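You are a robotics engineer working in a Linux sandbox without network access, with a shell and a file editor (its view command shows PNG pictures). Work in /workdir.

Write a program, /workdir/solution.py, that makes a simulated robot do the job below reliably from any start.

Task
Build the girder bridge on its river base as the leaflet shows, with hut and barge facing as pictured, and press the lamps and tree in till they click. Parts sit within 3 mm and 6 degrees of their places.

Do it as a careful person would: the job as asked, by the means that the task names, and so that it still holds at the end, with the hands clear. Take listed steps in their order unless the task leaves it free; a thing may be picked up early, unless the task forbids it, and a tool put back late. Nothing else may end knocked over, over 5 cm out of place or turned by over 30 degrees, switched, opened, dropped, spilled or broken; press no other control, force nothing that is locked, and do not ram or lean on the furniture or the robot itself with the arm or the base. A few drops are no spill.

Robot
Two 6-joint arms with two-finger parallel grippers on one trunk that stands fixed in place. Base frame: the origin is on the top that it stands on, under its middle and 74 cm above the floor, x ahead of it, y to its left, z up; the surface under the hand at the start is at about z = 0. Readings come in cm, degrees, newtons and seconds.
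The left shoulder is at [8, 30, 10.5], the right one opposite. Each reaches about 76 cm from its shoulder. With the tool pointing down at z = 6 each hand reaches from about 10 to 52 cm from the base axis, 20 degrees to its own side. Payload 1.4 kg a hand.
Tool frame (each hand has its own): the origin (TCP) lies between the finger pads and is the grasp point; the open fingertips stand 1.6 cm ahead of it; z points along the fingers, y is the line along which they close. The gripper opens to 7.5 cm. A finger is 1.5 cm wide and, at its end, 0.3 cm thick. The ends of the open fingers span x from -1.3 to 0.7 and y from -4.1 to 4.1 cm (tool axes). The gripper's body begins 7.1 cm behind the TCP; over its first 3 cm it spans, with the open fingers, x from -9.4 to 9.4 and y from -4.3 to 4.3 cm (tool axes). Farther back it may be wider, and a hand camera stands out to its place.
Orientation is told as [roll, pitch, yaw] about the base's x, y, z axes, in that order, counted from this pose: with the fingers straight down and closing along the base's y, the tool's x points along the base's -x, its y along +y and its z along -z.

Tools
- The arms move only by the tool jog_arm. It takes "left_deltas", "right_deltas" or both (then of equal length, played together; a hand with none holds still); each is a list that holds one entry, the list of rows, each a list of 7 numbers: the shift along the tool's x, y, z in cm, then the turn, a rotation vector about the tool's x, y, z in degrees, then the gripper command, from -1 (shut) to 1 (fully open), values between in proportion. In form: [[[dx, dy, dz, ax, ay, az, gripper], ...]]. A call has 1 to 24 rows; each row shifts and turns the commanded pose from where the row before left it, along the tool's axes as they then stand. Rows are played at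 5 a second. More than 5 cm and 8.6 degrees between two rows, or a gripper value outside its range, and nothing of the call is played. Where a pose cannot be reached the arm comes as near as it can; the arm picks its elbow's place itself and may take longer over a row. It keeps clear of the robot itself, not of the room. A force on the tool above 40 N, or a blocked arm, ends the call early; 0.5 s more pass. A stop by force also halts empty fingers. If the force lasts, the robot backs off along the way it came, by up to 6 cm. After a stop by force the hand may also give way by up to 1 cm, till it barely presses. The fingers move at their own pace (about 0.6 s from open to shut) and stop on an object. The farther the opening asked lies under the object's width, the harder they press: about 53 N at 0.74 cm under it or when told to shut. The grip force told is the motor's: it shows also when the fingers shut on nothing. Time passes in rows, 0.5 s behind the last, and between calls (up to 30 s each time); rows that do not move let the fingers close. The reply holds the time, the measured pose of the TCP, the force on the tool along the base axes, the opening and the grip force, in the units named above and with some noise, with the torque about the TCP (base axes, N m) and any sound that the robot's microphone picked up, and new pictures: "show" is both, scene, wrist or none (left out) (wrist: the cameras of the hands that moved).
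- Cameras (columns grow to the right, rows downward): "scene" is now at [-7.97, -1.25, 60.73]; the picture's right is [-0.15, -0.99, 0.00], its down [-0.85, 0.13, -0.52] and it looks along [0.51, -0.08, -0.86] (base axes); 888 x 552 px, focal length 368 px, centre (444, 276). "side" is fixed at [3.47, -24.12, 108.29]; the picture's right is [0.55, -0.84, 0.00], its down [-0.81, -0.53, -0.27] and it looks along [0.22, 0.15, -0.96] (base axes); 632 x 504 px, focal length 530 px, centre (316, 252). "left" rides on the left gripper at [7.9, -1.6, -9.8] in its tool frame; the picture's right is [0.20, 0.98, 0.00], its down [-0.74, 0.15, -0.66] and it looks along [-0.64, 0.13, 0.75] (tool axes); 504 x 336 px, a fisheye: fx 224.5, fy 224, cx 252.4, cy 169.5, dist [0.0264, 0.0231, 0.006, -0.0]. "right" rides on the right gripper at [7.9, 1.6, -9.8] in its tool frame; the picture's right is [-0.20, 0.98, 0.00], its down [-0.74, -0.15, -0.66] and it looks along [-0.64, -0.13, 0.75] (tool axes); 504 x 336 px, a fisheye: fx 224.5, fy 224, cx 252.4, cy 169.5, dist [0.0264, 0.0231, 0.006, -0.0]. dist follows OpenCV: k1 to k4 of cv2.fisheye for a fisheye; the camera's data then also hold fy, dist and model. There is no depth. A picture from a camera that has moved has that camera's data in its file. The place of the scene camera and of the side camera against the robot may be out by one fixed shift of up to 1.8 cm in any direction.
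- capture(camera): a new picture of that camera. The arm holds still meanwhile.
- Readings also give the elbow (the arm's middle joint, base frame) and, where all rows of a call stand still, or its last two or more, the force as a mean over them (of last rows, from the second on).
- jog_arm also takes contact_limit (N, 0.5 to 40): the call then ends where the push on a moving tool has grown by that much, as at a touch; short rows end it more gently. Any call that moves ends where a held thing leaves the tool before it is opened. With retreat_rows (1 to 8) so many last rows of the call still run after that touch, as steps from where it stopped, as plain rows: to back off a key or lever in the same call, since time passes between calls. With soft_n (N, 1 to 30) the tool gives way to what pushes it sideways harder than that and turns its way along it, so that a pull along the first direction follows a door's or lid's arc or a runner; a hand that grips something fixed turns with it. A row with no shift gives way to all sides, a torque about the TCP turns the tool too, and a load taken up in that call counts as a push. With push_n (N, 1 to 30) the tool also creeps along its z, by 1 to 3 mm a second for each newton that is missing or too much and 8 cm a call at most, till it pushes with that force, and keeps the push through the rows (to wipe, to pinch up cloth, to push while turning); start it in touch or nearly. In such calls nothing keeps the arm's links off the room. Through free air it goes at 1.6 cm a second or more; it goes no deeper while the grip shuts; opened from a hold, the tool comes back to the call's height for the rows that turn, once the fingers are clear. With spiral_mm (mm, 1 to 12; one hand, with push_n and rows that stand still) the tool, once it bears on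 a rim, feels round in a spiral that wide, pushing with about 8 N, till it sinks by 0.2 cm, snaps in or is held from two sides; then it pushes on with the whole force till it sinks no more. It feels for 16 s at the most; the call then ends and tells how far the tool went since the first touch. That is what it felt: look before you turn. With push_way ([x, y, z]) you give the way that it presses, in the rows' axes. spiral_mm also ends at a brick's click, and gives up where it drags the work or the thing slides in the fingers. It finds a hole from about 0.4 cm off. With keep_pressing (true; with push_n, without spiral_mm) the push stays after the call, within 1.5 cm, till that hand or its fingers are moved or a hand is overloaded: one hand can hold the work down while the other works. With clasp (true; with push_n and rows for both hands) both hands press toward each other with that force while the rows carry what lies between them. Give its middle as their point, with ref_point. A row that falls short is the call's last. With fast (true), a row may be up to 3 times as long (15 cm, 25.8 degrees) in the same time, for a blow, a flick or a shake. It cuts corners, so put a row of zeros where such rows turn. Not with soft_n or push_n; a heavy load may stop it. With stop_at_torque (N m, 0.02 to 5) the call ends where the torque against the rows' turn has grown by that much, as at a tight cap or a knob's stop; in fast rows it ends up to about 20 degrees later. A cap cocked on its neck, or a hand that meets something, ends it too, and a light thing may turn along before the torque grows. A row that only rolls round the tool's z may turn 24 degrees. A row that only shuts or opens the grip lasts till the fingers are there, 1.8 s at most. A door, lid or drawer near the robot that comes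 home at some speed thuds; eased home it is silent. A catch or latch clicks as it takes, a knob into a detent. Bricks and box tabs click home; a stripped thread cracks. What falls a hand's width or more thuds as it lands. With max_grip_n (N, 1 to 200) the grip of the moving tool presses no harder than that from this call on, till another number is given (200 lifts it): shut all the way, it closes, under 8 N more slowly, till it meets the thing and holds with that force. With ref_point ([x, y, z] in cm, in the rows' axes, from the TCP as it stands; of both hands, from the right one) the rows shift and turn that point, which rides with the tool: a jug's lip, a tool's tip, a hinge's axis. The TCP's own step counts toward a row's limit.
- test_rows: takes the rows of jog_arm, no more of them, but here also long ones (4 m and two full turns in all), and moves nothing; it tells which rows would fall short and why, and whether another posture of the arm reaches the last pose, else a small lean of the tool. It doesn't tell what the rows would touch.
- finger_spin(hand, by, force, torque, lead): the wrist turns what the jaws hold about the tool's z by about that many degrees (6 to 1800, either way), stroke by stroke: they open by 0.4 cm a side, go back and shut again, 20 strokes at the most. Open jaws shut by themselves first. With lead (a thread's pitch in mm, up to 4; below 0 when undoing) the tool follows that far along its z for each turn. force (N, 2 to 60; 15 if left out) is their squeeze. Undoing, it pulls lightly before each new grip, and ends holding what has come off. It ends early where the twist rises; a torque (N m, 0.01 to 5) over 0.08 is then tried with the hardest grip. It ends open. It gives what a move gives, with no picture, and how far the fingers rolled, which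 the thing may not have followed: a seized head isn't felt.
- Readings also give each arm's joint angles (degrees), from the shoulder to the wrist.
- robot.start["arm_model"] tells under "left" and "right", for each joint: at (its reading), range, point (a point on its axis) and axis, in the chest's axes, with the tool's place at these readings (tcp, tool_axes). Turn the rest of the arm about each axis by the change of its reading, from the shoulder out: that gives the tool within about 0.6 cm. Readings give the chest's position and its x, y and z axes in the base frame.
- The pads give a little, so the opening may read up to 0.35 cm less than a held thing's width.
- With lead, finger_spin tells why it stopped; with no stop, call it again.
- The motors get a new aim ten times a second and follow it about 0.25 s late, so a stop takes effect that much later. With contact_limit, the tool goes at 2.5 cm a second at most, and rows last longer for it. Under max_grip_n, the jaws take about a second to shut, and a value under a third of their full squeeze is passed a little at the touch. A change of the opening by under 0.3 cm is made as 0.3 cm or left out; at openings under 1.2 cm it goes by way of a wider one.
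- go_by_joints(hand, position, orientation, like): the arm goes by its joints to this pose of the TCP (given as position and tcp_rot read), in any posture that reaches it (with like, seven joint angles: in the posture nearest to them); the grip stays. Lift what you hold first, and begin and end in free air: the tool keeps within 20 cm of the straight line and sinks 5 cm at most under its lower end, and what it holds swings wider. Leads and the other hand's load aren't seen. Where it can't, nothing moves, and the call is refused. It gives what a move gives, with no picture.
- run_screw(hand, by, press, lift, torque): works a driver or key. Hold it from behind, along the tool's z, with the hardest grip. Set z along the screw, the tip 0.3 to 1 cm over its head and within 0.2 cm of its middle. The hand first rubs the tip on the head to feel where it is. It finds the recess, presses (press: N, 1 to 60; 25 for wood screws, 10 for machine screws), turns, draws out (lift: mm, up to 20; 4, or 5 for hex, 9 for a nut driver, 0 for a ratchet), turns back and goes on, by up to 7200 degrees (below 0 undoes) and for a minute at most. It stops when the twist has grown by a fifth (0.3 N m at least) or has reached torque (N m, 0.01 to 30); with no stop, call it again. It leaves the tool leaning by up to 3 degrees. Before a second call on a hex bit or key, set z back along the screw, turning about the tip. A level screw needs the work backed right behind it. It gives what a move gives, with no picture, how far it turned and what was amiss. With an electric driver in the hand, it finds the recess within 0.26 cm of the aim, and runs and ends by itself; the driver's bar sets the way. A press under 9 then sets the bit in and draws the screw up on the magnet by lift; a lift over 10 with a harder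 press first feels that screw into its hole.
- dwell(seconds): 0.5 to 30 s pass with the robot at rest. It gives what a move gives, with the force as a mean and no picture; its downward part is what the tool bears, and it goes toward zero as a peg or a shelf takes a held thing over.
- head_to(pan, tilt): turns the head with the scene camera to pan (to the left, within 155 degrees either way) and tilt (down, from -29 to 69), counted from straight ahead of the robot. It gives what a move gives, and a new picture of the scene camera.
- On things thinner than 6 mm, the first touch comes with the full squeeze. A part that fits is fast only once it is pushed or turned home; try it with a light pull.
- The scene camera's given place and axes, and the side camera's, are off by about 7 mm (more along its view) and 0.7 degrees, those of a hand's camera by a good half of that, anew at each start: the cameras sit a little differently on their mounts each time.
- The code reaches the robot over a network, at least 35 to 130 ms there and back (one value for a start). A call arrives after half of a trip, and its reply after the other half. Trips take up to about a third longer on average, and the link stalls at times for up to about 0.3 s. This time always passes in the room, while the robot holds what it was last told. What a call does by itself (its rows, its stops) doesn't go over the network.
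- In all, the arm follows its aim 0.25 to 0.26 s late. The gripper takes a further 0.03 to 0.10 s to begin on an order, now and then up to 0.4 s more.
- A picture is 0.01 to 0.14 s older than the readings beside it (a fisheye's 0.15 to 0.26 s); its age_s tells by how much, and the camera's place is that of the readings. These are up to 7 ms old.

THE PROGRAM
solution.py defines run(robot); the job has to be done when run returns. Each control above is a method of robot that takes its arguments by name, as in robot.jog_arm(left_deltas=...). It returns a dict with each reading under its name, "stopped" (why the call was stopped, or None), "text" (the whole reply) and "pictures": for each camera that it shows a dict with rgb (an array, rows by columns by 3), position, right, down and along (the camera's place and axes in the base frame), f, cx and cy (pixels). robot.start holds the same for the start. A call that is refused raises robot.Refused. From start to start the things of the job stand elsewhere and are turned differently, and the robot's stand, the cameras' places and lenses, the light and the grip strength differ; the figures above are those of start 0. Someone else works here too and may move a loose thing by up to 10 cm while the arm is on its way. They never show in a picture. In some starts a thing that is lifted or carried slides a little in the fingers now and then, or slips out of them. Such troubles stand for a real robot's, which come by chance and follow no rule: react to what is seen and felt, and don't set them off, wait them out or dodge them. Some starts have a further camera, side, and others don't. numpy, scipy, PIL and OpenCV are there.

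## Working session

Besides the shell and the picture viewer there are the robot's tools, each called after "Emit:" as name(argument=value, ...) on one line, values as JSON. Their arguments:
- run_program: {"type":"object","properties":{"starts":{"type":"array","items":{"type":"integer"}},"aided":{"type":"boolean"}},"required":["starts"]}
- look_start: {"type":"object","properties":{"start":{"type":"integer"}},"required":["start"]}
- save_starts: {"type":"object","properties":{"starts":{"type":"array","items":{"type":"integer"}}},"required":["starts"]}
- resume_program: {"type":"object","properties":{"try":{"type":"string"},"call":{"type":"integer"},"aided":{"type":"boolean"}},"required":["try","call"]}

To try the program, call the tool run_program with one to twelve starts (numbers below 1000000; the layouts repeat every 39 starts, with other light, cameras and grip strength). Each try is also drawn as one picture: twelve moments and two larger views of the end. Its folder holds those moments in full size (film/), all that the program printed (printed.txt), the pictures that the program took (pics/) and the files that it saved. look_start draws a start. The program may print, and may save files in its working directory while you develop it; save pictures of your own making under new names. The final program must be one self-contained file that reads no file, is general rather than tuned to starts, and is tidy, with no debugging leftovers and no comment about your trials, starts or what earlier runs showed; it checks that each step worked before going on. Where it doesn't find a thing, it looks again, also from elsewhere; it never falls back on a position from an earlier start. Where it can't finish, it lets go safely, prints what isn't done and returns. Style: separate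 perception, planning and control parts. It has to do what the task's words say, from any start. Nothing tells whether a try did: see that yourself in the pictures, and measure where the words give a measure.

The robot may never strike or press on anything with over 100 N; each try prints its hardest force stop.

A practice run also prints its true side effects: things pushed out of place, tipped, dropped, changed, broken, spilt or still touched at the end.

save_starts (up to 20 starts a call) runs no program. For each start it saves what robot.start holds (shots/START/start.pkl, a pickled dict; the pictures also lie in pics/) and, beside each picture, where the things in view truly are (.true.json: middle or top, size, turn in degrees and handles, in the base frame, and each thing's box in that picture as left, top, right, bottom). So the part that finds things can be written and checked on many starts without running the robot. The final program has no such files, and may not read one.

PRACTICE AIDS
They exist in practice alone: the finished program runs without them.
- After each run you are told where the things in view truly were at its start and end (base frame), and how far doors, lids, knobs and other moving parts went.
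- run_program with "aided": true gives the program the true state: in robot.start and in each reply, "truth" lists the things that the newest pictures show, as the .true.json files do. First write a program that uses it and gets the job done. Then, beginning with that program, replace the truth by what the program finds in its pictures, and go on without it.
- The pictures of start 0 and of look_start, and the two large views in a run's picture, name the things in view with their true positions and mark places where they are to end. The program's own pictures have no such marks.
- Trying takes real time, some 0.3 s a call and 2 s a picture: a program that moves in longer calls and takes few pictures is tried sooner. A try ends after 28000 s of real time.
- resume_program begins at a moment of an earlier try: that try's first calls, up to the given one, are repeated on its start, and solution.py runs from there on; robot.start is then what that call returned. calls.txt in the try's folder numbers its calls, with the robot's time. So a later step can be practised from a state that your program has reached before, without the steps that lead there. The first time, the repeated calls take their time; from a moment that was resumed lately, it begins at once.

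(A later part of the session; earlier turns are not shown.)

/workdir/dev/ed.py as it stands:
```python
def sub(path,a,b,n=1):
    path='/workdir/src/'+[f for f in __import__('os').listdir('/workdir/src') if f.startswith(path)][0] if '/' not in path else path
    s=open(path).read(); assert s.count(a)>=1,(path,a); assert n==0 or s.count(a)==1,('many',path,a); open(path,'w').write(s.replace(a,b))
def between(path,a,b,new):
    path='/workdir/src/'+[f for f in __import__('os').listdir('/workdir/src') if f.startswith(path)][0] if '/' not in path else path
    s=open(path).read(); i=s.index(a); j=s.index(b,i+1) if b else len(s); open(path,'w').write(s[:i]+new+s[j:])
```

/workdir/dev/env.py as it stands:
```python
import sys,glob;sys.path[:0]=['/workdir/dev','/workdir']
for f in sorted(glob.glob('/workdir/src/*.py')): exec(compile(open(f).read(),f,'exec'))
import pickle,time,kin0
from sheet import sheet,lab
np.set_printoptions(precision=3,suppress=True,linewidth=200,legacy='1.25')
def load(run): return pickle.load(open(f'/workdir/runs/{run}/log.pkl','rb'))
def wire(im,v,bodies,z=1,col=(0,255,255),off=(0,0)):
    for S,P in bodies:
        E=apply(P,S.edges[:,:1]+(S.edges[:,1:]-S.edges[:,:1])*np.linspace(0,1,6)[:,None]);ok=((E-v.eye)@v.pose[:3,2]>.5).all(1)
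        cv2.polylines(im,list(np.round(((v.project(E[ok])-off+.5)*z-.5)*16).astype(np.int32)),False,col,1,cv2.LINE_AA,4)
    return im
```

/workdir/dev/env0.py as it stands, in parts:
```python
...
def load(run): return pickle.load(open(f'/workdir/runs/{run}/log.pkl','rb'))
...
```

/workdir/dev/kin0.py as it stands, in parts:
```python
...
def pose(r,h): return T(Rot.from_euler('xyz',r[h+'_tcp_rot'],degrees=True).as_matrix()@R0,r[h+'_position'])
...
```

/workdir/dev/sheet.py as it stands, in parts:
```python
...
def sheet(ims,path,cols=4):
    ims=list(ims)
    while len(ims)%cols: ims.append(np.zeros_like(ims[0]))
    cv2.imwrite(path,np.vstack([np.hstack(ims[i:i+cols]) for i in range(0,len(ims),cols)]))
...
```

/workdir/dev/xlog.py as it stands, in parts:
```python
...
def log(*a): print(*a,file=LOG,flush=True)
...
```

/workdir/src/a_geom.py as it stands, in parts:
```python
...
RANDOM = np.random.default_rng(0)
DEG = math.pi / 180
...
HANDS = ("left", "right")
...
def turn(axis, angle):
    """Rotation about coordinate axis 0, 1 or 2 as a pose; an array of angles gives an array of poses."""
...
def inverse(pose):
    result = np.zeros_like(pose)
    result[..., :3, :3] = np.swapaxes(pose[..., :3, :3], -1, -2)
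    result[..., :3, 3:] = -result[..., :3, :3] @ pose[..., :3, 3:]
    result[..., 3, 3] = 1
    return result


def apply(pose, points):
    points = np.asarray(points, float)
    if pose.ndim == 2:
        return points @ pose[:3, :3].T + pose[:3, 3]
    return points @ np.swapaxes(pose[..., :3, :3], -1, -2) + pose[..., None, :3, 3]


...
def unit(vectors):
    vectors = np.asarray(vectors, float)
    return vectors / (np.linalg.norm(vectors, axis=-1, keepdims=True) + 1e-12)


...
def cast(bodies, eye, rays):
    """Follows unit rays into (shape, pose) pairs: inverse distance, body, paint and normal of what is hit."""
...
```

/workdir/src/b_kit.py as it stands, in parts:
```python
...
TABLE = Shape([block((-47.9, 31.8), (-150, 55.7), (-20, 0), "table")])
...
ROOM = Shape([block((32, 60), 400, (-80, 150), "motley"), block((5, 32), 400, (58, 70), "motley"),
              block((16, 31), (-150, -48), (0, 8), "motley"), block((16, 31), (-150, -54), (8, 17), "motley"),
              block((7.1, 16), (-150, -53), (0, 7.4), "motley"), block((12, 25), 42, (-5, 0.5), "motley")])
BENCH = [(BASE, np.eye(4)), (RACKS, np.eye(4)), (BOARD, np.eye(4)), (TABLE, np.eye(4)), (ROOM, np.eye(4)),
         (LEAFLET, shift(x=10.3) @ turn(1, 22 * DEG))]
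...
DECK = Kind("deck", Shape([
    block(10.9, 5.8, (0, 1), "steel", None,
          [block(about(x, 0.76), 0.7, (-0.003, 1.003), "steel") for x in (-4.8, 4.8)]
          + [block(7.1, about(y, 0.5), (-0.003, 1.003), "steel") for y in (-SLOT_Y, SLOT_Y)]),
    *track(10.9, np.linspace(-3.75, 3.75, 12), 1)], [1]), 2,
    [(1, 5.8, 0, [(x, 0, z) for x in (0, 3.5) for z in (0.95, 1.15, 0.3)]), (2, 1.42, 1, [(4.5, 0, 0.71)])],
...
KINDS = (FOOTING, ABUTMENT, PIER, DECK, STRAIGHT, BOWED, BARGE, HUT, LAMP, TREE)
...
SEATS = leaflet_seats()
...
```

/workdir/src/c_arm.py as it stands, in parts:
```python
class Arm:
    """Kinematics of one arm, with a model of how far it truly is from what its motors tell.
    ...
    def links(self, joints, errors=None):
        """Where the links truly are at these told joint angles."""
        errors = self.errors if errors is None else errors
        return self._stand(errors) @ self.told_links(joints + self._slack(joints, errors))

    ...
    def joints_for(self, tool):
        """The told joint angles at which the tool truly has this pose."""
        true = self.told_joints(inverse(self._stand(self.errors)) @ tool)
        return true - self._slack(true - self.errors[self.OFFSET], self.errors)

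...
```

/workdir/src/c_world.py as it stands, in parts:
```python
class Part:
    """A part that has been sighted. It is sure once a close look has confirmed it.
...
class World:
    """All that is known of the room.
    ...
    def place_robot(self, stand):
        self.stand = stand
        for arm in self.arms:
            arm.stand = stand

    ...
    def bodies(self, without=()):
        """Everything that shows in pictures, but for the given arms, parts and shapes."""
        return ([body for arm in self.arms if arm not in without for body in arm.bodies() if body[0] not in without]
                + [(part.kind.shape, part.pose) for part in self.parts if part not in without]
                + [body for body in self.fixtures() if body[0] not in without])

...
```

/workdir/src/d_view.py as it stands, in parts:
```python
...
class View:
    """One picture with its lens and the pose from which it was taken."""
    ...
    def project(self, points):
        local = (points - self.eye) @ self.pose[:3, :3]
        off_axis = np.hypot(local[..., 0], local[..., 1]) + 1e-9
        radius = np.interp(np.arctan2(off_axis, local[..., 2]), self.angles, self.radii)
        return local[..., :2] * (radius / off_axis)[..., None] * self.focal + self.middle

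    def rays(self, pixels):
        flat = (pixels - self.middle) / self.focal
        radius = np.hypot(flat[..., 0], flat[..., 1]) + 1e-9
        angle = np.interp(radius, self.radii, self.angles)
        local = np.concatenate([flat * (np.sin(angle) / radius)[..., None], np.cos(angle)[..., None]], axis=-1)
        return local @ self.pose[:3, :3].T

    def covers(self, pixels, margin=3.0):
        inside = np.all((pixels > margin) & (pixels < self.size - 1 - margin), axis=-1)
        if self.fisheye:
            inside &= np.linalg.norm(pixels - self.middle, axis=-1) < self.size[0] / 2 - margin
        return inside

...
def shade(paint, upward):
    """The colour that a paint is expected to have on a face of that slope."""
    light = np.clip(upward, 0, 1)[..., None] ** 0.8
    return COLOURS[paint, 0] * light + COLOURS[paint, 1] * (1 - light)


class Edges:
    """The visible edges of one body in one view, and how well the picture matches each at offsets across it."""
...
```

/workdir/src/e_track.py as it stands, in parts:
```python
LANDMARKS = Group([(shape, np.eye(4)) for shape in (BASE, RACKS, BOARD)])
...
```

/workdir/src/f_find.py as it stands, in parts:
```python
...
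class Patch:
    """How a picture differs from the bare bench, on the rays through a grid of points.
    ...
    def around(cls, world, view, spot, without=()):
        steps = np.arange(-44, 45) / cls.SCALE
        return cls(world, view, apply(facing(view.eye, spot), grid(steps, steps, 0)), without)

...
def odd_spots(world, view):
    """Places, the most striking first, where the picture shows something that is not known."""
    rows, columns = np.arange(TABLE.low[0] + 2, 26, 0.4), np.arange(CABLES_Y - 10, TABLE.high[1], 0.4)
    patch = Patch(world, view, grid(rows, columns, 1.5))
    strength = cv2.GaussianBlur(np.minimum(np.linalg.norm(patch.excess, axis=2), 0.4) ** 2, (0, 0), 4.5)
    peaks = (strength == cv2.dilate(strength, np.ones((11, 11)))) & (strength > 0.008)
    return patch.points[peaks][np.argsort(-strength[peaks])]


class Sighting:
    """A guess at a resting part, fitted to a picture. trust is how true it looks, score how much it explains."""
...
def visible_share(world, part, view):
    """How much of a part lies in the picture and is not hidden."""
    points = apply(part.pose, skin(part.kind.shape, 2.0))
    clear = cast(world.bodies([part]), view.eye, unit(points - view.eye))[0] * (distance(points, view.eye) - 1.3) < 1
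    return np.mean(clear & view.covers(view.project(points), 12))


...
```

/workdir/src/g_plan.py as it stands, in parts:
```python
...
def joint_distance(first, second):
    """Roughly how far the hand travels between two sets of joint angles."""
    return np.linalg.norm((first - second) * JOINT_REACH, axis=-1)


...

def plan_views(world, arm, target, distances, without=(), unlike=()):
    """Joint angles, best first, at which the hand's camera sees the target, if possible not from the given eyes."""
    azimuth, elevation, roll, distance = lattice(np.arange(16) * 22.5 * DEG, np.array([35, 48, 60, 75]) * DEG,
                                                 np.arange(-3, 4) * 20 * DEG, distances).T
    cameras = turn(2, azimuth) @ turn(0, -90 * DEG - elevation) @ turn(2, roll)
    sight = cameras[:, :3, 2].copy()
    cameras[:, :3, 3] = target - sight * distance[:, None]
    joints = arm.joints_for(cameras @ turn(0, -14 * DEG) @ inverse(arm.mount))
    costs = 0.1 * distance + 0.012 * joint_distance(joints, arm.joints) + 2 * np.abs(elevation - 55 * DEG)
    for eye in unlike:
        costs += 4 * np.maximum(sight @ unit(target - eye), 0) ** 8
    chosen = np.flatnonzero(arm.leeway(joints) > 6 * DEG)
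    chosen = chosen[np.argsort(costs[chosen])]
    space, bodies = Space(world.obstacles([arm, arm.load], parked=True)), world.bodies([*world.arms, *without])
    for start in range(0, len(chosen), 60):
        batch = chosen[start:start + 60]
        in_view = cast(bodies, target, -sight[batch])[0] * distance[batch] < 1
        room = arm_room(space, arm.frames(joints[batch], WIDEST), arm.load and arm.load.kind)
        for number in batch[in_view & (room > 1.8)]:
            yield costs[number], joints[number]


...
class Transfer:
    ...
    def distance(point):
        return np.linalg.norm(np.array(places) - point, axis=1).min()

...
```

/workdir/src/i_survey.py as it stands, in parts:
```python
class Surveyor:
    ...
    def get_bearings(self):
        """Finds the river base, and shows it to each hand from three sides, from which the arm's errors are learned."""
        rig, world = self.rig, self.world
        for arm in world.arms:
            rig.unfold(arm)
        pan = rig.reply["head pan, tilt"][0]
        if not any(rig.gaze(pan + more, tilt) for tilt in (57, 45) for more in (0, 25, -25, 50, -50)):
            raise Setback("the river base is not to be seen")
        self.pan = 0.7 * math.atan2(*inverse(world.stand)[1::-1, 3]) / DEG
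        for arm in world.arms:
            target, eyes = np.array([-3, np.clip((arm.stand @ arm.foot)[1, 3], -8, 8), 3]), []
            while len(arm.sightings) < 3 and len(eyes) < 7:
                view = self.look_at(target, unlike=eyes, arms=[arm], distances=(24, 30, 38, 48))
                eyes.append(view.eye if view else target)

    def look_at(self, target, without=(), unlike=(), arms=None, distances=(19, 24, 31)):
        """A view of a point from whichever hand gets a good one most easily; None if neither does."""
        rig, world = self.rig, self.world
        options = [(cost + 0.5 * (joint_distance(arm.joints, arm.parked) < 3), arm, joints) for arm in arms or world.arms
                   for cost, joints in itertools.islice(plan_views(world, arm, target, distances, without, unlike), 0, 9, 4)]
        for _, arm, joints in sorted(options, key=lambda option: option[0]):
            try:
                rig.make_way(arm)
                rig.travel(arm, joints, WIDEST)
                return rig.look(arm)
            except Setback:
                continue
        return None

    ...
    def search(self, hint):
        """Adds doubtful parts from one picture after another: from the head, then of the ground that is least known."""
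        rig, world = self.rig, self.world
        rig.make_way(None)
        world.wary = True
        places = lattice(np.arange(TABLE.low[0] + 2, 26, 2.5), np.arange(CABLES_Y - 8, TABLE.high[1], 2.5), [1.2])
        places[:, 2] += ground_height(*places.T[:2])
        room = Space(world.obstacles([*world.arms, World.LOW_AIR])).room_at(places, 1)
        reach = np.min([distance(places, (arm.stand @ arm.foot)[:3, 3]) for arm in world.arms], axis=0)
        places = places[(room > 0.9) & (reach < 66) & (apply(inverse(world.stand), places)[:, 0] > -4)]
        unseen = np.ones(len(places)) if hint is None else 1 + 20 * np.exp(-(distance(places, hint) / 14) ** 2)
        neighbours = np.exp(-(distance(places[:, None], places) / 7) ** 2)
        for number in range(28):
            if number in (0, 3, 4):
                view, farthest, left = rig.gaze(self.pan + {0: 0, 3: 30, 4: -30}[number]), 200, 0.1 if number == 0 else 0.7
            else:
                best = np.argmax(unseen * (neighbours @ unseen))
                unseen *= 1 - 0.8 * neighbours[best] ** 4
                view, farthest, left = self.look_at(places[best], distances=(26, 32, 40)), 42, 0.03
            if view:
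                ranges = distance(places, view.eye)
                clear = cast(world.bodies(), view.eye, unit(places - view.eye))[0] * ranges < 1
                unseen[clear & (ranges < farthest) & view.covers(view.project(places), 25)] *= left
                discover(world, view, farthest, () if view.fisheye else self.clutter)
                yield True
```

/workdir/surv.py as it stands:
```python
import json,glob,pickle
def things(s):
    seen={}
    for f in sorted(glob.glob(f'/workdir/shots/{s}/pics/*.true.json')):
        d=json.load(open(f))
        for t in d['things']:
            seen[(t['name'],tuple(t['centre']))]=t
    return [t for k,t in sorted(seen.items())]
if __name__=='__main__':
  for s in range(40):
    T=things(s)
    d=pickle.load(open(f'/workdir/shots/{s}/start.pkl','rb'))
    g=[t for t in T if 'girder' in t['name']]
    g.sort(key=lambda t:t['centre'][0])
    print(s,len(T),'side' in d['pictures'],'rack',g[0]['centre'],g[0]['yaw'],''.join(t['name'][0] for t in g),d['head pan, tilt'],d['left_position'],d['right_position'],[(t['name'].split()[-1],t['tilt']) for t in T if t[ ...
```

```bash
cd /workdir/dev && cat > rl.py <<'E'
"""read run logs"""
from sim0 import *
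KN={k.name:k for k in KINDS};SN={s.name:s for s in SEATS}
def shots(run):
    f=open(glob.glob(f'/workdir/runs/{run}/log.pkl')[0],'rb');L=[]
    while True:
        try: L.append(pickle.load(f))
        except Exception: return L
def rn(a):
    r,s=a.split('_');return '%03d_start%s'%(int(r),s)
def world_of(d):
    w=World([Arm(h,a['told_mount']) for h,a in zip(HANDS,d['arms'])]);w.place_robot(d['stand']);w.head=d['head'];w.wary=d['wary']
    for n,P,sure,slack,seat in d['parts']:
        p=Part(KN[n],P);p.sure,p.slack,p.seat=sure,slack,SN.get(seat);w.parts.append(p)
    for a,x in zip(w.arms,d['arms']):
        a.__dict__.update(x);a.load=None if x['load'] is None else w.parts[x['load']]
    return w
def pic_of(e):
    p=dict(e['pic']);p['rgb']=cv2.imdecode(np.frombuffer(p['rgb'],np.uint8),1);return p
def restore(e):
    v=View(pic_of(e))
    for k in('pose','kit','doubt','anchored'):
        if k in e: setattr(v,k,e[k])
    return world_of(e['world']),v
def dots(im,v,shape,pose,others,z,off,col):
    e=Edges(v,shape,pose,others,1,900)
    if e.count:
        for p in (e.pixels-off+.5)*z-.5: cv2.circle(im,tuple((p*16).astype(int)),11,col,-1,cv2.LINE_AA,4)
def crop(v,c,w,h,z):
    off=np.clip(c-np.array([w/2,h/2]),0,np.maximum(v.size-[w,h],0)).astype(int)
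    im=v.rgb[off[1]:off[1]+h,off[0]:off[0]+w,::-1];im=(255*(im/255)**.8).astype(np.uint8);return cv2.resize(im,None,fx=z,fy=z,interpolation=cv2.INTER_CUBIC),off
def draw(e,i):
    w,v=restore(e);f=[x for x in e['fits'] if x[0] in KN];f=max(f,key=lambda x:x[2]) if f else None
    if 'z' in i: z=2.4;im,off=crop(v,v.project(apply(f[1],KN[f[0]].shape.centre)) if f else v.middle,210,140,z)
    else: z=1 if v.fisheye else 1.135;im,off=crop(v,v.middle,*v.size,z)
    if 'p' not in i:
        for p in w.parts:
            if f and p.kind.name==f[0] and p is min([q for q in w.parts if q.kind is p.kind],key=lambda q:distance(q.pose[:3,3],f[1][:3,3])): p.pose=f[1];p.hot=1
        for p in w.parts: dots(im,v,p.kind.shape,p.pose if hasattr(p,'hot') else v.kit@p.pose,w.bodies([p]),z,off,(0,0,255) if hasattr(p,'hot') else (0,255,255) if p.sure else (255,255,0))
        dots(im,v,LANDMARKS,v.kit,w.bodies([s for s,_ in LANDMARKS.members]),z,off,(255,0,255))
    return lab(im,f"{i} {f[0]} {f[2]:.2f}" if f else str(i))
if __name__=='__main__':
    ims=[]
    for a in sys.argv[1:]:
        r,I=a.split(':');L=shots(rn(r))
        for i in I.split(','): ims.append(draw(L[int(i.strip('pz'))],i))
    big=max(i.shape[1] for i in ims)>600
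    sheet([cv2.resize(i,(1008,672) if big else (504,336)) for i in ims],'/workdir/v/a.png',1 if len(ims)==1 else 2 if big or len(ims) in(2,4) else 3)
E
grep -h "APPR\|FOUND\|SETB\|NOTE" ../runs/009_start6/log.txt | cut -c1-100; for s in 5 10 15 17; do echo == $s; grep -h "PART\|SETB\|NOTE" ../runs/009_start$s/log.txt | grep -v "girder\|lamp"| cut -c1-100 | sed 's/PART//' | tr -s ' ' | tr '\n' ';'; done
```

```text
  FOUND lamp [-16.   25.5   4.8] t1 q0.63
  FOUND lamp [-10.9  25.5   4.7] t0 q0.64
  FOUND straight girder [-16.3  35.2   2.4] t0 q0.60
  FOUND bowed girder [-12.5  35.2   3. ] t0 q0.67
  FOUND straight girder [-8.7 35.2  2.4] t1 q0.65
  FOUND straight girder [-4.9 35.2  2.4] t1 q0.60
  FOUND bowed girder [-1.1 35.2  3. ] t1 q0.61
  FOUND straight girder [ 2.8 35.2  2.4] t1 q0.58
  FOUND deck [-15.3  -0.    1.6] t1 q0.62
  FOUND abutment [ 14.5 -42.    4.4] t3 q0.21
  FOUND abutment [ -9.9 -46.6   4.4] t1 q0.28
  FOUND deck [-18.   12.8   1.6] t0 q0.66
  FOUND deck [-18.3 -19.9   1.6] t0 q0.65
  FOUND pier [  1.8 -32.1   3.8] t0 q0.55
  FOUND barge [ 4.4 24.9  2.4] t0 q0.50
  FOUND footing [-13.7 -12.8   2.2] t0 q0.66
  FOUND footing [-19.1 -31.4   2.2] t1 q0.27
  FOUND pier [  9.3 -34.2   3.8] t0 q0.55
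  FOUND tree [15.4 28.9  4.2] t1 q0.58
  FOUND hut [-24.6  26.9   1.3] t89 q0.38
  APPRAISE 1 lam -> lamp [-11.   25.5   4.6] t0 trust 0.74 lead 1.57
  APPRAISE 1 hut -> hut [-23.1  26.6   1.9] t85 trust 0.42 lead 1.00
  APPRAISE 1 bow -> bowed girder [-12.5  35.2   3.1] t0 trust 0.70 lead 2.05
  APPRAISE 1 str -> straight girder [-16.3  35.3   2.4] t0 trust 0.58 lead 1.55
  APPRAISE 1 str -> straight girder [-8.7 35.2  2.4] t2 trust 0.68 lead 2.16
  APPRAISE 1 str -> straight girder [-4.9 35.2  2.4] t2 trust 0.76 lead 2.17
  APPRAISE 1 dec -> deck [-17.9  12.8   1.6] t1 trust 0.64 lead 1.34
  APPRAISE 1 foo -> footing [-18.8 -31.9   3.8] t93 trust 0.41 lead 1.03
  APPRAISE 1 dec -> deck [-18.3 -19.9   1.6] t1 trust 0.70 lead 2.49
  APPRAISE 1 pie -> pier [  1.7 -32.2   3.8] t0 trust 0.69 lead 2.52
  APPRAISE 1 foo -> footing [-13.7 -12.8   2.1] t0 trust 0.79 lead 1.83
  APPRAISE 1 lam -> lamp [-16.1  25.6   4.7] t0 trust 0.76 lead 1.96
  APPRAISE 1 dec -> deck [-15.2  -0.    1.5] t1 trust 0.68 lead 1.30
  APPRAISE 1 bow -> bowed girder [-1.  35.2  3. ] t1 trust 0.82 lead 2.52
  APPRAISE 1 str -> straight girder [ 2.8 35.2  2.4] t3 trust 0.83 lead 1.90
  APPRAISE 1 tre -> tree [15.5 29.   4.4] t0 trust 0.82 lead 60.72
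  APPRAISE 1 bar -> barge [ 4.5 25.   2.6] t0 trust 0.58 lead 4.99
  APPRAISE 1 pie -> pier [  9.2 -34.2   4. ] t2 trust 0.61 lead 22.52
  APPRAISE 2 hut -> hut [-24.7  27.    1.4] t88 trust 0.56 lead 1.43
  APPRAISE 1 abu -> abutment [-10.8 -45.8   4.7] t14 trust 0.71 lead 1.95
  APPRAISE 2 foo -> footing [-19.1 -32.8   2.2] t176 trust 0.18 lead 1.77
  APPRAISE 1 abu -> abutment [ 14.5 -42.4   4.3] t0 trust 0.70 lead 1.74
  FOUND footing [-20.7 -31.5   2.2] t0 q0.62
  FOUND footing [-44.4 -33.4   1.3] t176 q0.50
  APPRAISE 1 foo -> footing [-20.7 -31.7   2.2] t1 trust 0.66 lead 2.42
== 5
 deck [-17.1 15.6 1.6] t1; abutment [ -8.5 -36.6 5.3] t0; abutment [ 9.4 -26.6 5.1] t0; footing [ -5.5 -25.2 2. ] t1; pier [-24.6 -44.4 1.2] t83; barge [26.6 34.2 1.5] t1; pier [ 6.1 -35.6 3.8] t1; tree [ 7.6 33.2 5.2] t0; hut [-14.2 3.4 3. ] t1; deck [-20.2 -29.9 1.7] t1; footing [ 2.7 -45.3 1.4] t0;== 10
 abutment [ 15.7 -27.3 2.2] t90; abutment [ -6.9 -49.2 2.3] t87; deck [-15. -8.9 1.7] t1; deck [-18.7 16. 1.7] t1; footing [-14.3 -19. 2.1] t1; pier [ -1.7 -44.3 3.1] t14; pier [ 14.7 -34.4 3. ] t1; barge [-2.4 48.1 1.6] t2; hut [13.3 28. 2.1] t7; tree [-13.3 4.4 5.1] t0; deck [-21. -28.8 1.5] t9;== 15
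 abutment [ 19.6 -27.2 4.4] t0; deck [-15.1 -15. 1.6] t2; abutment [ -4.2 -45.9 4.7] t10; deck [-15.8 -3.7 1.6] t0; pier [ 0.5 -34.9 3.8] t0; footing [-16.8 -38. 2.1] t0; barge [18.9 37.4 1.6] t3; tree [21. 27.5 4.2] t1; footing [ 9.7 -38.5 2.1] t2; pier [-29.4 -23.2 2.9] t0; deck [-22.5 15.4 1.4] t7;== 17
 deck [-15.3 0. 1.5] t0; deck [-18.7 -17.2 1.6] t1; hut [ 7.7 25.6 3. ] t1; pier [ 3.4 -38.3 3.8] t0; footing [-12.3 -35.1 2.1] t1; pier [ 4.1 -27.5 3.8] t1; abutment [-25.2 -41.5 4.7] t8; barge [-12.2 14.1 2.5] t2; tree [19.4 36.7 1.2] t104; abutment [ -5.4 -40. 5.1] t0; footing [ 16.4 -26.3 1.3] t0;
```

```bash
cd /workdir/dev && cat > t36.py <<'E'
from rl import *
ims=[]
for s,c in((5,(7.1,51.2,.7)),(17,(5.5,48.4,.7)),(10,(19.4,-41.4,1.3)),(15,(17.5,42,1.8))):
    c=apply(inverse(kits[s]['K']),c);L=shots(rn(f'9_{s}'));o=[]
    for i,e in enumerate(L):
        w,v=restore(e);p=v.project(c);d=distance(c,v.eye)
        if v.covers(p,10) and (d<45 or not v.fisheye): o.append((round(d),i,int(cast(w.bodies(w.parts),v.eye,unit(c-v.eye)[None])[0][0]*d<1)))
    print(s,c,sorted(o))
    for d,i,_ in sorted(o)[:3]+sorted(o)[-1:]:
        w,v=restore(L[i]);im,off=crop(v,v.project(c),190,150,2);wire(im,v,[b for b in w.bodies() if b[0] not in (TABLE,ROOM)],2,off=off);cv2.circle(im,tuple(map(int,(v.project(c)-off)*2)),2,(0,0,255),-1);ims.append(lab(im,f'{s}:{i} d{d}'))
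sheet(ims,'/workdir/v/a.png',4)
E
python t36.py; grep -h "APPR\|FOUND" ../runs/009_start15/log.txt | grep "hut \[-2" | cut -c1-100;  grep -h "APPR\|FOUND" ../runs/009_start10/log.txt | grep "footing \[-2" | cut -c1-100; grep -h "APPR\|FOUND" ../runs/009_start{5,17}/log.txt | grep "deck \[-3" | cut -c1-100
```

```text
5 [-34.9  26.2   0.7] [(28, 42, 0), (29, 24, 1), (30, 23, 1), (35, 9, 1), (35, 36, 1), (38, 45, 1), (39, 25, 1), (42, 32, 1), (45, 50, 0), (77, 28, 1), (78, 0, 1), (78, 7, 1), (80, 31, 1)]
17 [-31.5  18.4   0.7] [(31, 24, 1), (31, 35, 1), (32, 32, 1), (36, 18, 1), (37, 11, 1), (38, 46, 1), (39, 19, 1), (40, 29, 0), (41, 30, 1), (42, 45, 1), (44, 26, 1), (74, 22, 1), (75, 0, 1), (75, 7, 1), (78, 23, 1)]
10 [-22.6 -46.4   1.3] [(30, 22, 1), (30, 55, 0), (32, 21, 0), (35, 51, 0), (35, 54, 1), (36, 26, 0), (36, 48, 1), (36, 50, 0), (36, 56, 1), (37, 9, 0), (37, 35, 1), (38, 28, 1), (39, 46, 1), (39, 52, 1), (40, 40, 1), (41, 32, 1), (43, 14, 1), (44, 37, 1), (44, 45, 1), (45, 29, 1), (74, 31, 1), (76, 0, 1), (76, 7, 1)]
15 [-24.5  37.    1.8] [(30, 14, 1), (30, 38, 1), (32, 17, 1), (32, 18, 1), (32, 23, 1), (36, 19, 1), (39, 20, 1), (41, 31, 1), (42, 9, 1), (73, 21, 1), (74, 0, 1), (74, 7, 1), (78, 22, 1)]
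  FOUND hut [-24.5  37.    1.8] t88 q0.52
  APPRAISE 1 hut -> hut [-24.4  37.2   2.1] t87 trust 0.56 lead 1.05
  APPRAISE 2 abu -> hut [-28.1  24.9   2.1] t0 trust 0.17 lead 1.08
  FOUND hut [-24.5  37.    1.8] t87 q0.57
  FOUND hut [-24.5  37.    1.8] t88 q0.48
  FOUND hut [-24.5  37.    1.8] t88 q0.52
  FOUND hut [-24.6  37.    1.9] t88 q0.58
  FOUND hut [-24.6  37.    1.7] t88 q0.51
  FOUND hut [-2.4 -0.7  4.4] t85 q0.27
  APPRAISE 1 hut -> hut [-2.5 -0.5  4.4] t88 trust 0.31 lead 1.16
  APPRAISE 2 hut -> hut [-2.5 -0.9  4.5] t91 trust 0.17 lead 1.18
  FOUND hut [-23.6  36.7   2. ] t92 q0.40
  FOUND footing [-22.7 -46.3   1.5] t175 q0.47
  FOUND footing [-25.3 -26.7   1.4] t177 q0.32
  APPRAISE 1 foo -> footing [-25.1 -26.5   1.4] t178 trust 0.17 lead 0.60
  FOUND footing [-25.8 -45.2   2.8] t85 q0.25
  FOUND footing [-22.8 -46.3   1.4] t1 q0.53
  FOUND footing [-25.5 -45.8   2.8] t86 q0.44
  FOUND footing [-23.7 -44.8   1.3] t179 q0.29
  FOUND footing [-25.6 -45.4   2.7] t94 q0.42
  FOUND footing [-22.8 -46.3   1.4] t1 q0.48
  FOUND footing [-22.9 -46.5   1.5] t172 q0.45
  FOUND deck [-35.   26.1   0.7] t1 q0.60
  FOUND deck [-35.   26.2   0.7] t1 q0.52
  FOUND deck [-34.9  26.2   0.7] t0 q0.53
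  FOUND deck [-35.   26.1   0.7] t0 q0.53
  FOUND deck [-34.1  26.3   0.7] t1 q0.28
  FOUND deck [-35.1  26.1   0.7] t0 q0.64
  FOUND deck [-34.4  26.2   0.7] t178 q0.35
  FOUND deck [-35.   26.1   0.7] t0 q0.65
  FOUND deck [-31.3  18.2   0.7] t1 q0.51
  FOUND deck [-31.6  18.3   0.6] t2 q0.64
  FOUND deck [-31.1  18.2   0.8] t1 q0.45
  FOUND deck [-31.8  18.4   0.7] t4 q0.47
  FOUND deck [-31.5  18.4   0.7] t0 q0.59
  FOUND deck [-32.3  16.4   0.7] t0 q0.40
  FOUND deck [-31.5  18.5   0.7] t1 q0.47
  FOUND deck [-31.5  18.4   0.6] t0 q0.59
```

View /workdir/v/a.png

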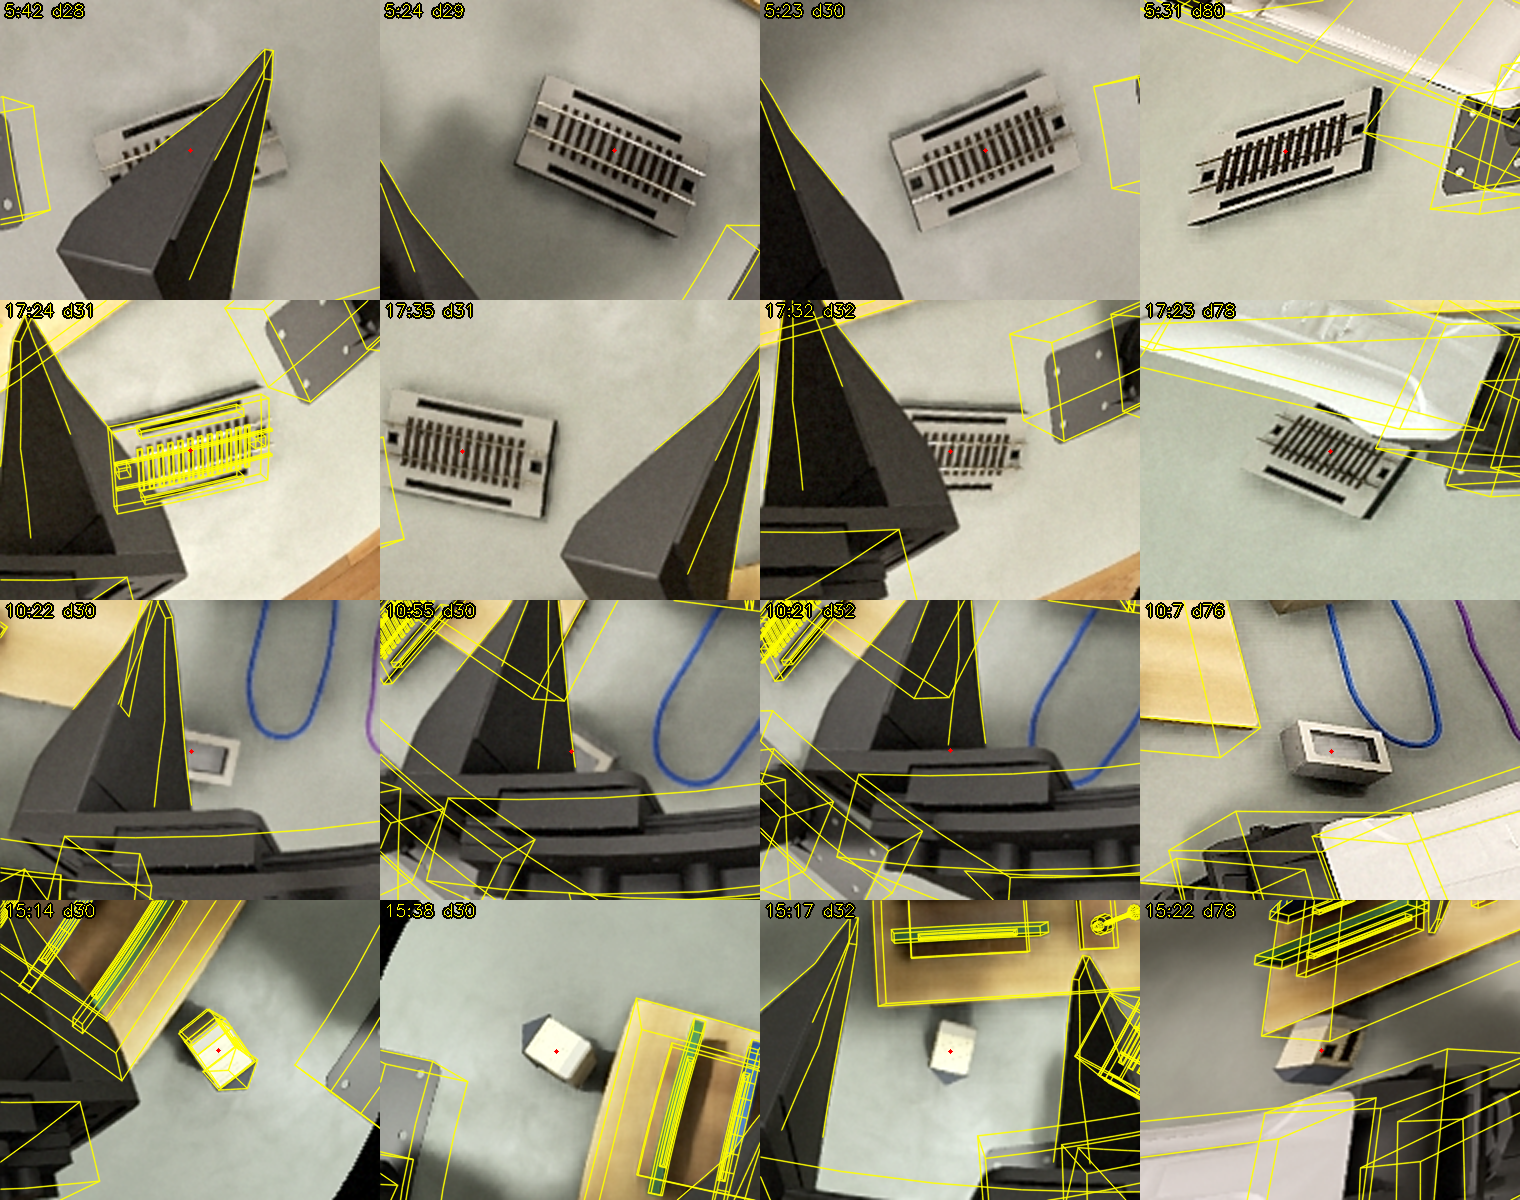

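```bash
cd /workdir/dev && python - <<'E'
from rl import *
w,v=restore(shots(rn('9_17'))[24]);p=[p for p in w.parts if p.kind is DECK and not p.sure][0];print(p.centre,w.wary)
for wary in (1,0):
  w.wary=wary
  for D in((19,24,31),(38,),(48,)): print(wary,D,[len(list(plan_views(w,a,p.centre,D,[p]))) for a in w.arms])
E
```

```text
[-31.825  18.445   0.724] True
1 (19, 24, 31) [0, 0]
1 (38,) [0, 0]
1 (48,) [0, 3]
0 (19, 24, 31) [14, 0]
0 (38,) [0, 0]
0 (48,) [0, 4]
```

```bash
cd /workdir/dev && python - <<'E'
from ed import *
between('g_','def plan_views(','    for eye in unlike:','''def plan_views(world, arm, target, nearest, without=(), unlike=()):
    """Costs and joint angles, best first, at which the hand's camera sees the target, if possible not from some eyes."""
    angles = RANDOM.uniform((0, 32, -80, 10, -25), (360, 85, 80, 28, 25), (9000, 5)) * DEG
    (azimuth, elevation, roll, above, aside), ranges = angles.T, nearest + 32 * RANDOM.uniform(0, 1, len(angles)) ** 2
    cameras = turn(2, azimuth) @ turn(0, -90 * DEG - elevation) @ turn(2, roll)
    sight = cameras[:, :3, 2].copy()
    cameras[:, :3, 3] = target - sight * ranges[:, None]
    joints = arm.joints_for(cameras @ turn(1, aside) @ turn(0, -above) @ inverse(arm.mount))
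    costs = (0.1 * ranges + 0.012 * joint_distance(joints, arm.joints) + 2 * np.abs(elevation - 52 * DEG)
             + np.hypot(above - 15 * DEG, aside))
''')
sub('g_','[0] * distance[batch] < 1','[0] * ranges[batch] < 1')
sub('i_','distances=(24, 30, 38, 48)','nearest=24')
sub('i_','distances=(19, 24, 31)','nearest=19')
sub('i_','target, distances, without','target, nearest, without')
sub('i_','distances=(26, 32, 40)','nearest=27')
sub('i_','TABLE.low[0] + 2, 26, 2.5','TABLE.low[0] + 2, TABLE.high[0] - 2, 2.5')
sub('f_','TABLE.low[0] + 2, 26, 0.4','TABLE.low[0] + 2, TABLE.high[0] - 1, 0.4')
E
python - <<'E'
from rl import *
for r,i,c in(('9_17',24,(-31.8,18.4,.7)),('9_5',24,(-34.9,26.2,.7)),('9_15',14,(-24.5,37,1.8)),('9_10',22,(-22.6,-46.4,1.3)),('9_5',24,(26.6,34.2,1.5))):
  w,v=restore(shots(rn(r))[i]);c=np.array(c);W=[p for p in w.parts if distance(p.centre,c)<3];t=time.time()
  print([[(round(k,1),round(distance(c,(a.links(q)[5]@a.mount)[:3,3]))) for k,q in itertools.islice(plan_views(w,a,c,19,W),0,9,4)] for a in w.arms],time.time()-t)
E
grep -h "APPR" ../runs/009_start*/log.txt | grep -v "girder\|lamp" | sed 's/  APPRAISE//' | tr -s ' ' | awk '{t=$(NF-2); l=$NF; if(t>0.36 && (t<0.6||l<1.3)) print}' | cut -c1-90
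```

```text
[[(4.4, 29), (4.6, 28), (4.7, 29)], [(6.4, 45)]] 0.33382701873779297
[[(3.9, 27), (4.0, 27), (4.2, 26)], [(6.4, 46), (7.0, 49)]] 0.15053081512451172
[[(4.5, 26), (4.7, 26), (4.8, 28)], [(4.9, 30), (5.6, 38), (5.9, 39)]] 0.3461482524871826
[[(5.1, 31), (5.3, 35), (5.7, 37)], [(4.2, 27), (4.6, 27), (4.7, 27)]] 0.318892240524292
[[(4.6, 30), (5.1, 39), (5.2, 37)], []] 0.1082451343536377
 1 dec -> deck [-18.7 16. 1.7] t1 trust 0.60 lead 1.29
 1 abu -> abutment [ 15.8 -27.3 2.1] t90 trust 0.56 lead 1.17
 2 abu -> abutment [ 15.7 -27.3 2.2] t90 trust 0.55 lead 1.23
 1 bar -> barge [-2.3 47.9 1.6] t3 trust 0.48 lead 2.19
 2 bar -> barge [-2.4 47.9 1.7] t6 trust 0.49 lead 3.00
 3 bar -> barge [-2.4 48.1 1.6] t2 trust 0.50 lead 2.66
 1 abu -> abutment [ -6.8 -49.3 2.4] t85 trust 0.50 lead 1.43
 2 abu -> abutment [ -6.9 -49.2 2.3] t87 trust 0.52 lead 1.32
 1 hut -> hut [13.1 27.8 2.1] t3 trust 0.43 lead 1.08
 2 hut -> hut [13.3 28. 2. ] t8 trust 0.54 lead 1.06
 3 hut -> hut [13.3 28. 2.1] t7 trust 0.48 lead 1.10
 1 foo -> footing [ 20.6 -29.3 1.5] t91 trust 0.37 lead 7.16
 2 foo -> footing [ 20.5 -29. 1.4] t90 trust 0.40 lead 13.47
 3 foo -> footing [ 20.4 -29. 1.5] t94 trust 0.38 lead 1.34
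 1 dec -> deck [-15.3 -15.1 1.7] t1 trust 0.70 lead 1.13
 2 dec -> deck [-15.1 -15. 1.6] t2 trust 0.63 lead 1.22
 1 dec -> deck [-15.8 -3.7 1.6] t0 trust 0.67 lead 1.26
 1 hut -> hut [-24.4 37.2 2.1] t87 trust 0.56 lead 1.05
 1 dec -> deck [-22.5 15.4 1.4] t7 trust 0.59 lead 1.28
 1 abu -> abutment [ 19.6 -27.2 4.4] t0 trust 0.58 lead 1.79
 1 dec -> deck [-15.3 0. 1.5] t0 trust 0.57 lead 1.64
 1 hut -> hut [ 7.7 25.6 3. ] t1 trust 0.60 lead 1.28
 1 tre -> tree [19.4 36.7 1.3] t104 trust 0.54 lead 34.37
 2 tre -> tree [19.4 36.7 1.2] t104 trust 0.53 lead 66.06
 1 dec -> deck [-18.8 -15.8 1.6] t1 trust 0.70 lead 1.22
 1 lam -> deck [-24.5 28.1 1.4] t5 trust 0.50 lead 2.63
 1 abu -> abutment [ 2.5 -49.1 2.6] t79 trust 0.51 lead 1.20
 2 abu -> abutment [ 2.3 -48.8 3. ] t79 trust 0.51 lead 1.47
 2 dec -> deck [-25.8 29.7 1.3] t5 trust 0.59 lead 1.69
 1 bar -> barge [10.5 26.2 2.2] t18 trust 0.57 lead 6.94
 1 dec -> deck [-20.2 -30. 1.7] t1 trust 0.69 lead 1.06
 2 dec -> deck [-20.2 -29.9 1.7] t1 trust 0.68 lead 1.08
 3 dec -> deck [-20.2 -29.9 1.7] t1 trust 0.67 lead 1.08
 1 hut -> hut [-14.2 3.4 3. ] t1 trust 0.69 lead 1.29
 1 dec -> deck [-17.2 15.6 1.6] t1 trust 0.67 lead 1.09
 2 dec -> deck [-17.2 15.6 1.6] t1 trust 0.65 lead 1.07
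 3 dec -> deck [-17.1 15.6 1.6] t1 trust 0.65 lead 1.07
 1 hut -> hut [-23.1 26.6 1.9] t85 trust 0.42 lead 1.00
 1 foo -> footing [-18.8 -31.9 3.8] t93 trust 0.41 lead 1.03
 1 bar -> barge [ 4.5 25. 2.6] t0 trust 0.58 lead 4.99
 2 hut -> hut [-24.7 27. 1.4] t88 trust 0.56 lead 1.43
```

```bash
cd /workdir/dev && cat > t37.py <<'E'
from rl import *
ims=[]
for a in sys.argv[1:]:
    r,k,n=a.split(':');L=shots(rn(r));W=world_of(pickle.load(open(f'/workdir/runs/{rn(r)}/end.pkl','rb')));p=[p for p in W.parts if p.kind.name.startswith(k)][0];o=[]
    for i,e in enumerate(L):
        w,v=restore(e);w.parts=W.parts
        if visible_share(w,p,v)>.9: o.append((distance(v.eye,p.centre),i))
    for d,i in sorted(o)[:int(n)]:
        w,v=restore(L[i]);w.parts=W.parts;S=Sighting(Patch.around(w,v,p.centre,[p]),p.kind,p.pose);s=int(2600/d);z=375/s
        im,off=crop(v,v.project(p.centre),s,s,z);px=(np.stack(np.meshgrid(np.arange(375),np.arange(375)),-1)+.5)/z-.5+off
        _,ow,pa,no=cast([(p.kind.shape,S.pose)]+BENCH,v.eye,v.rays(px).reshape(-1,3));m=(255*(shade(pa,no[:,2]).reshape(375,375,3)[...,::-1]/255)**.8).astype(np.uint8).copy()
        im=cv2.resize(im,(375,375));dots(im,v,p.kind.shape,S.pose,w.bodies([p]),z,off,(0,0,255));ims+=[lab(im,f'{r}:{i} q{S.quality:.2f} l{S.likeness:.2f}'),m]
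sheet(ims,'/workdir/v/a.png',4)
E
python t37.py 9_10:bar:2 9_17:bar:1 9_23:bar:1 9_17:tree:2 9_5:tree:1 9_5:hut:1
```

```text
(no output)
```

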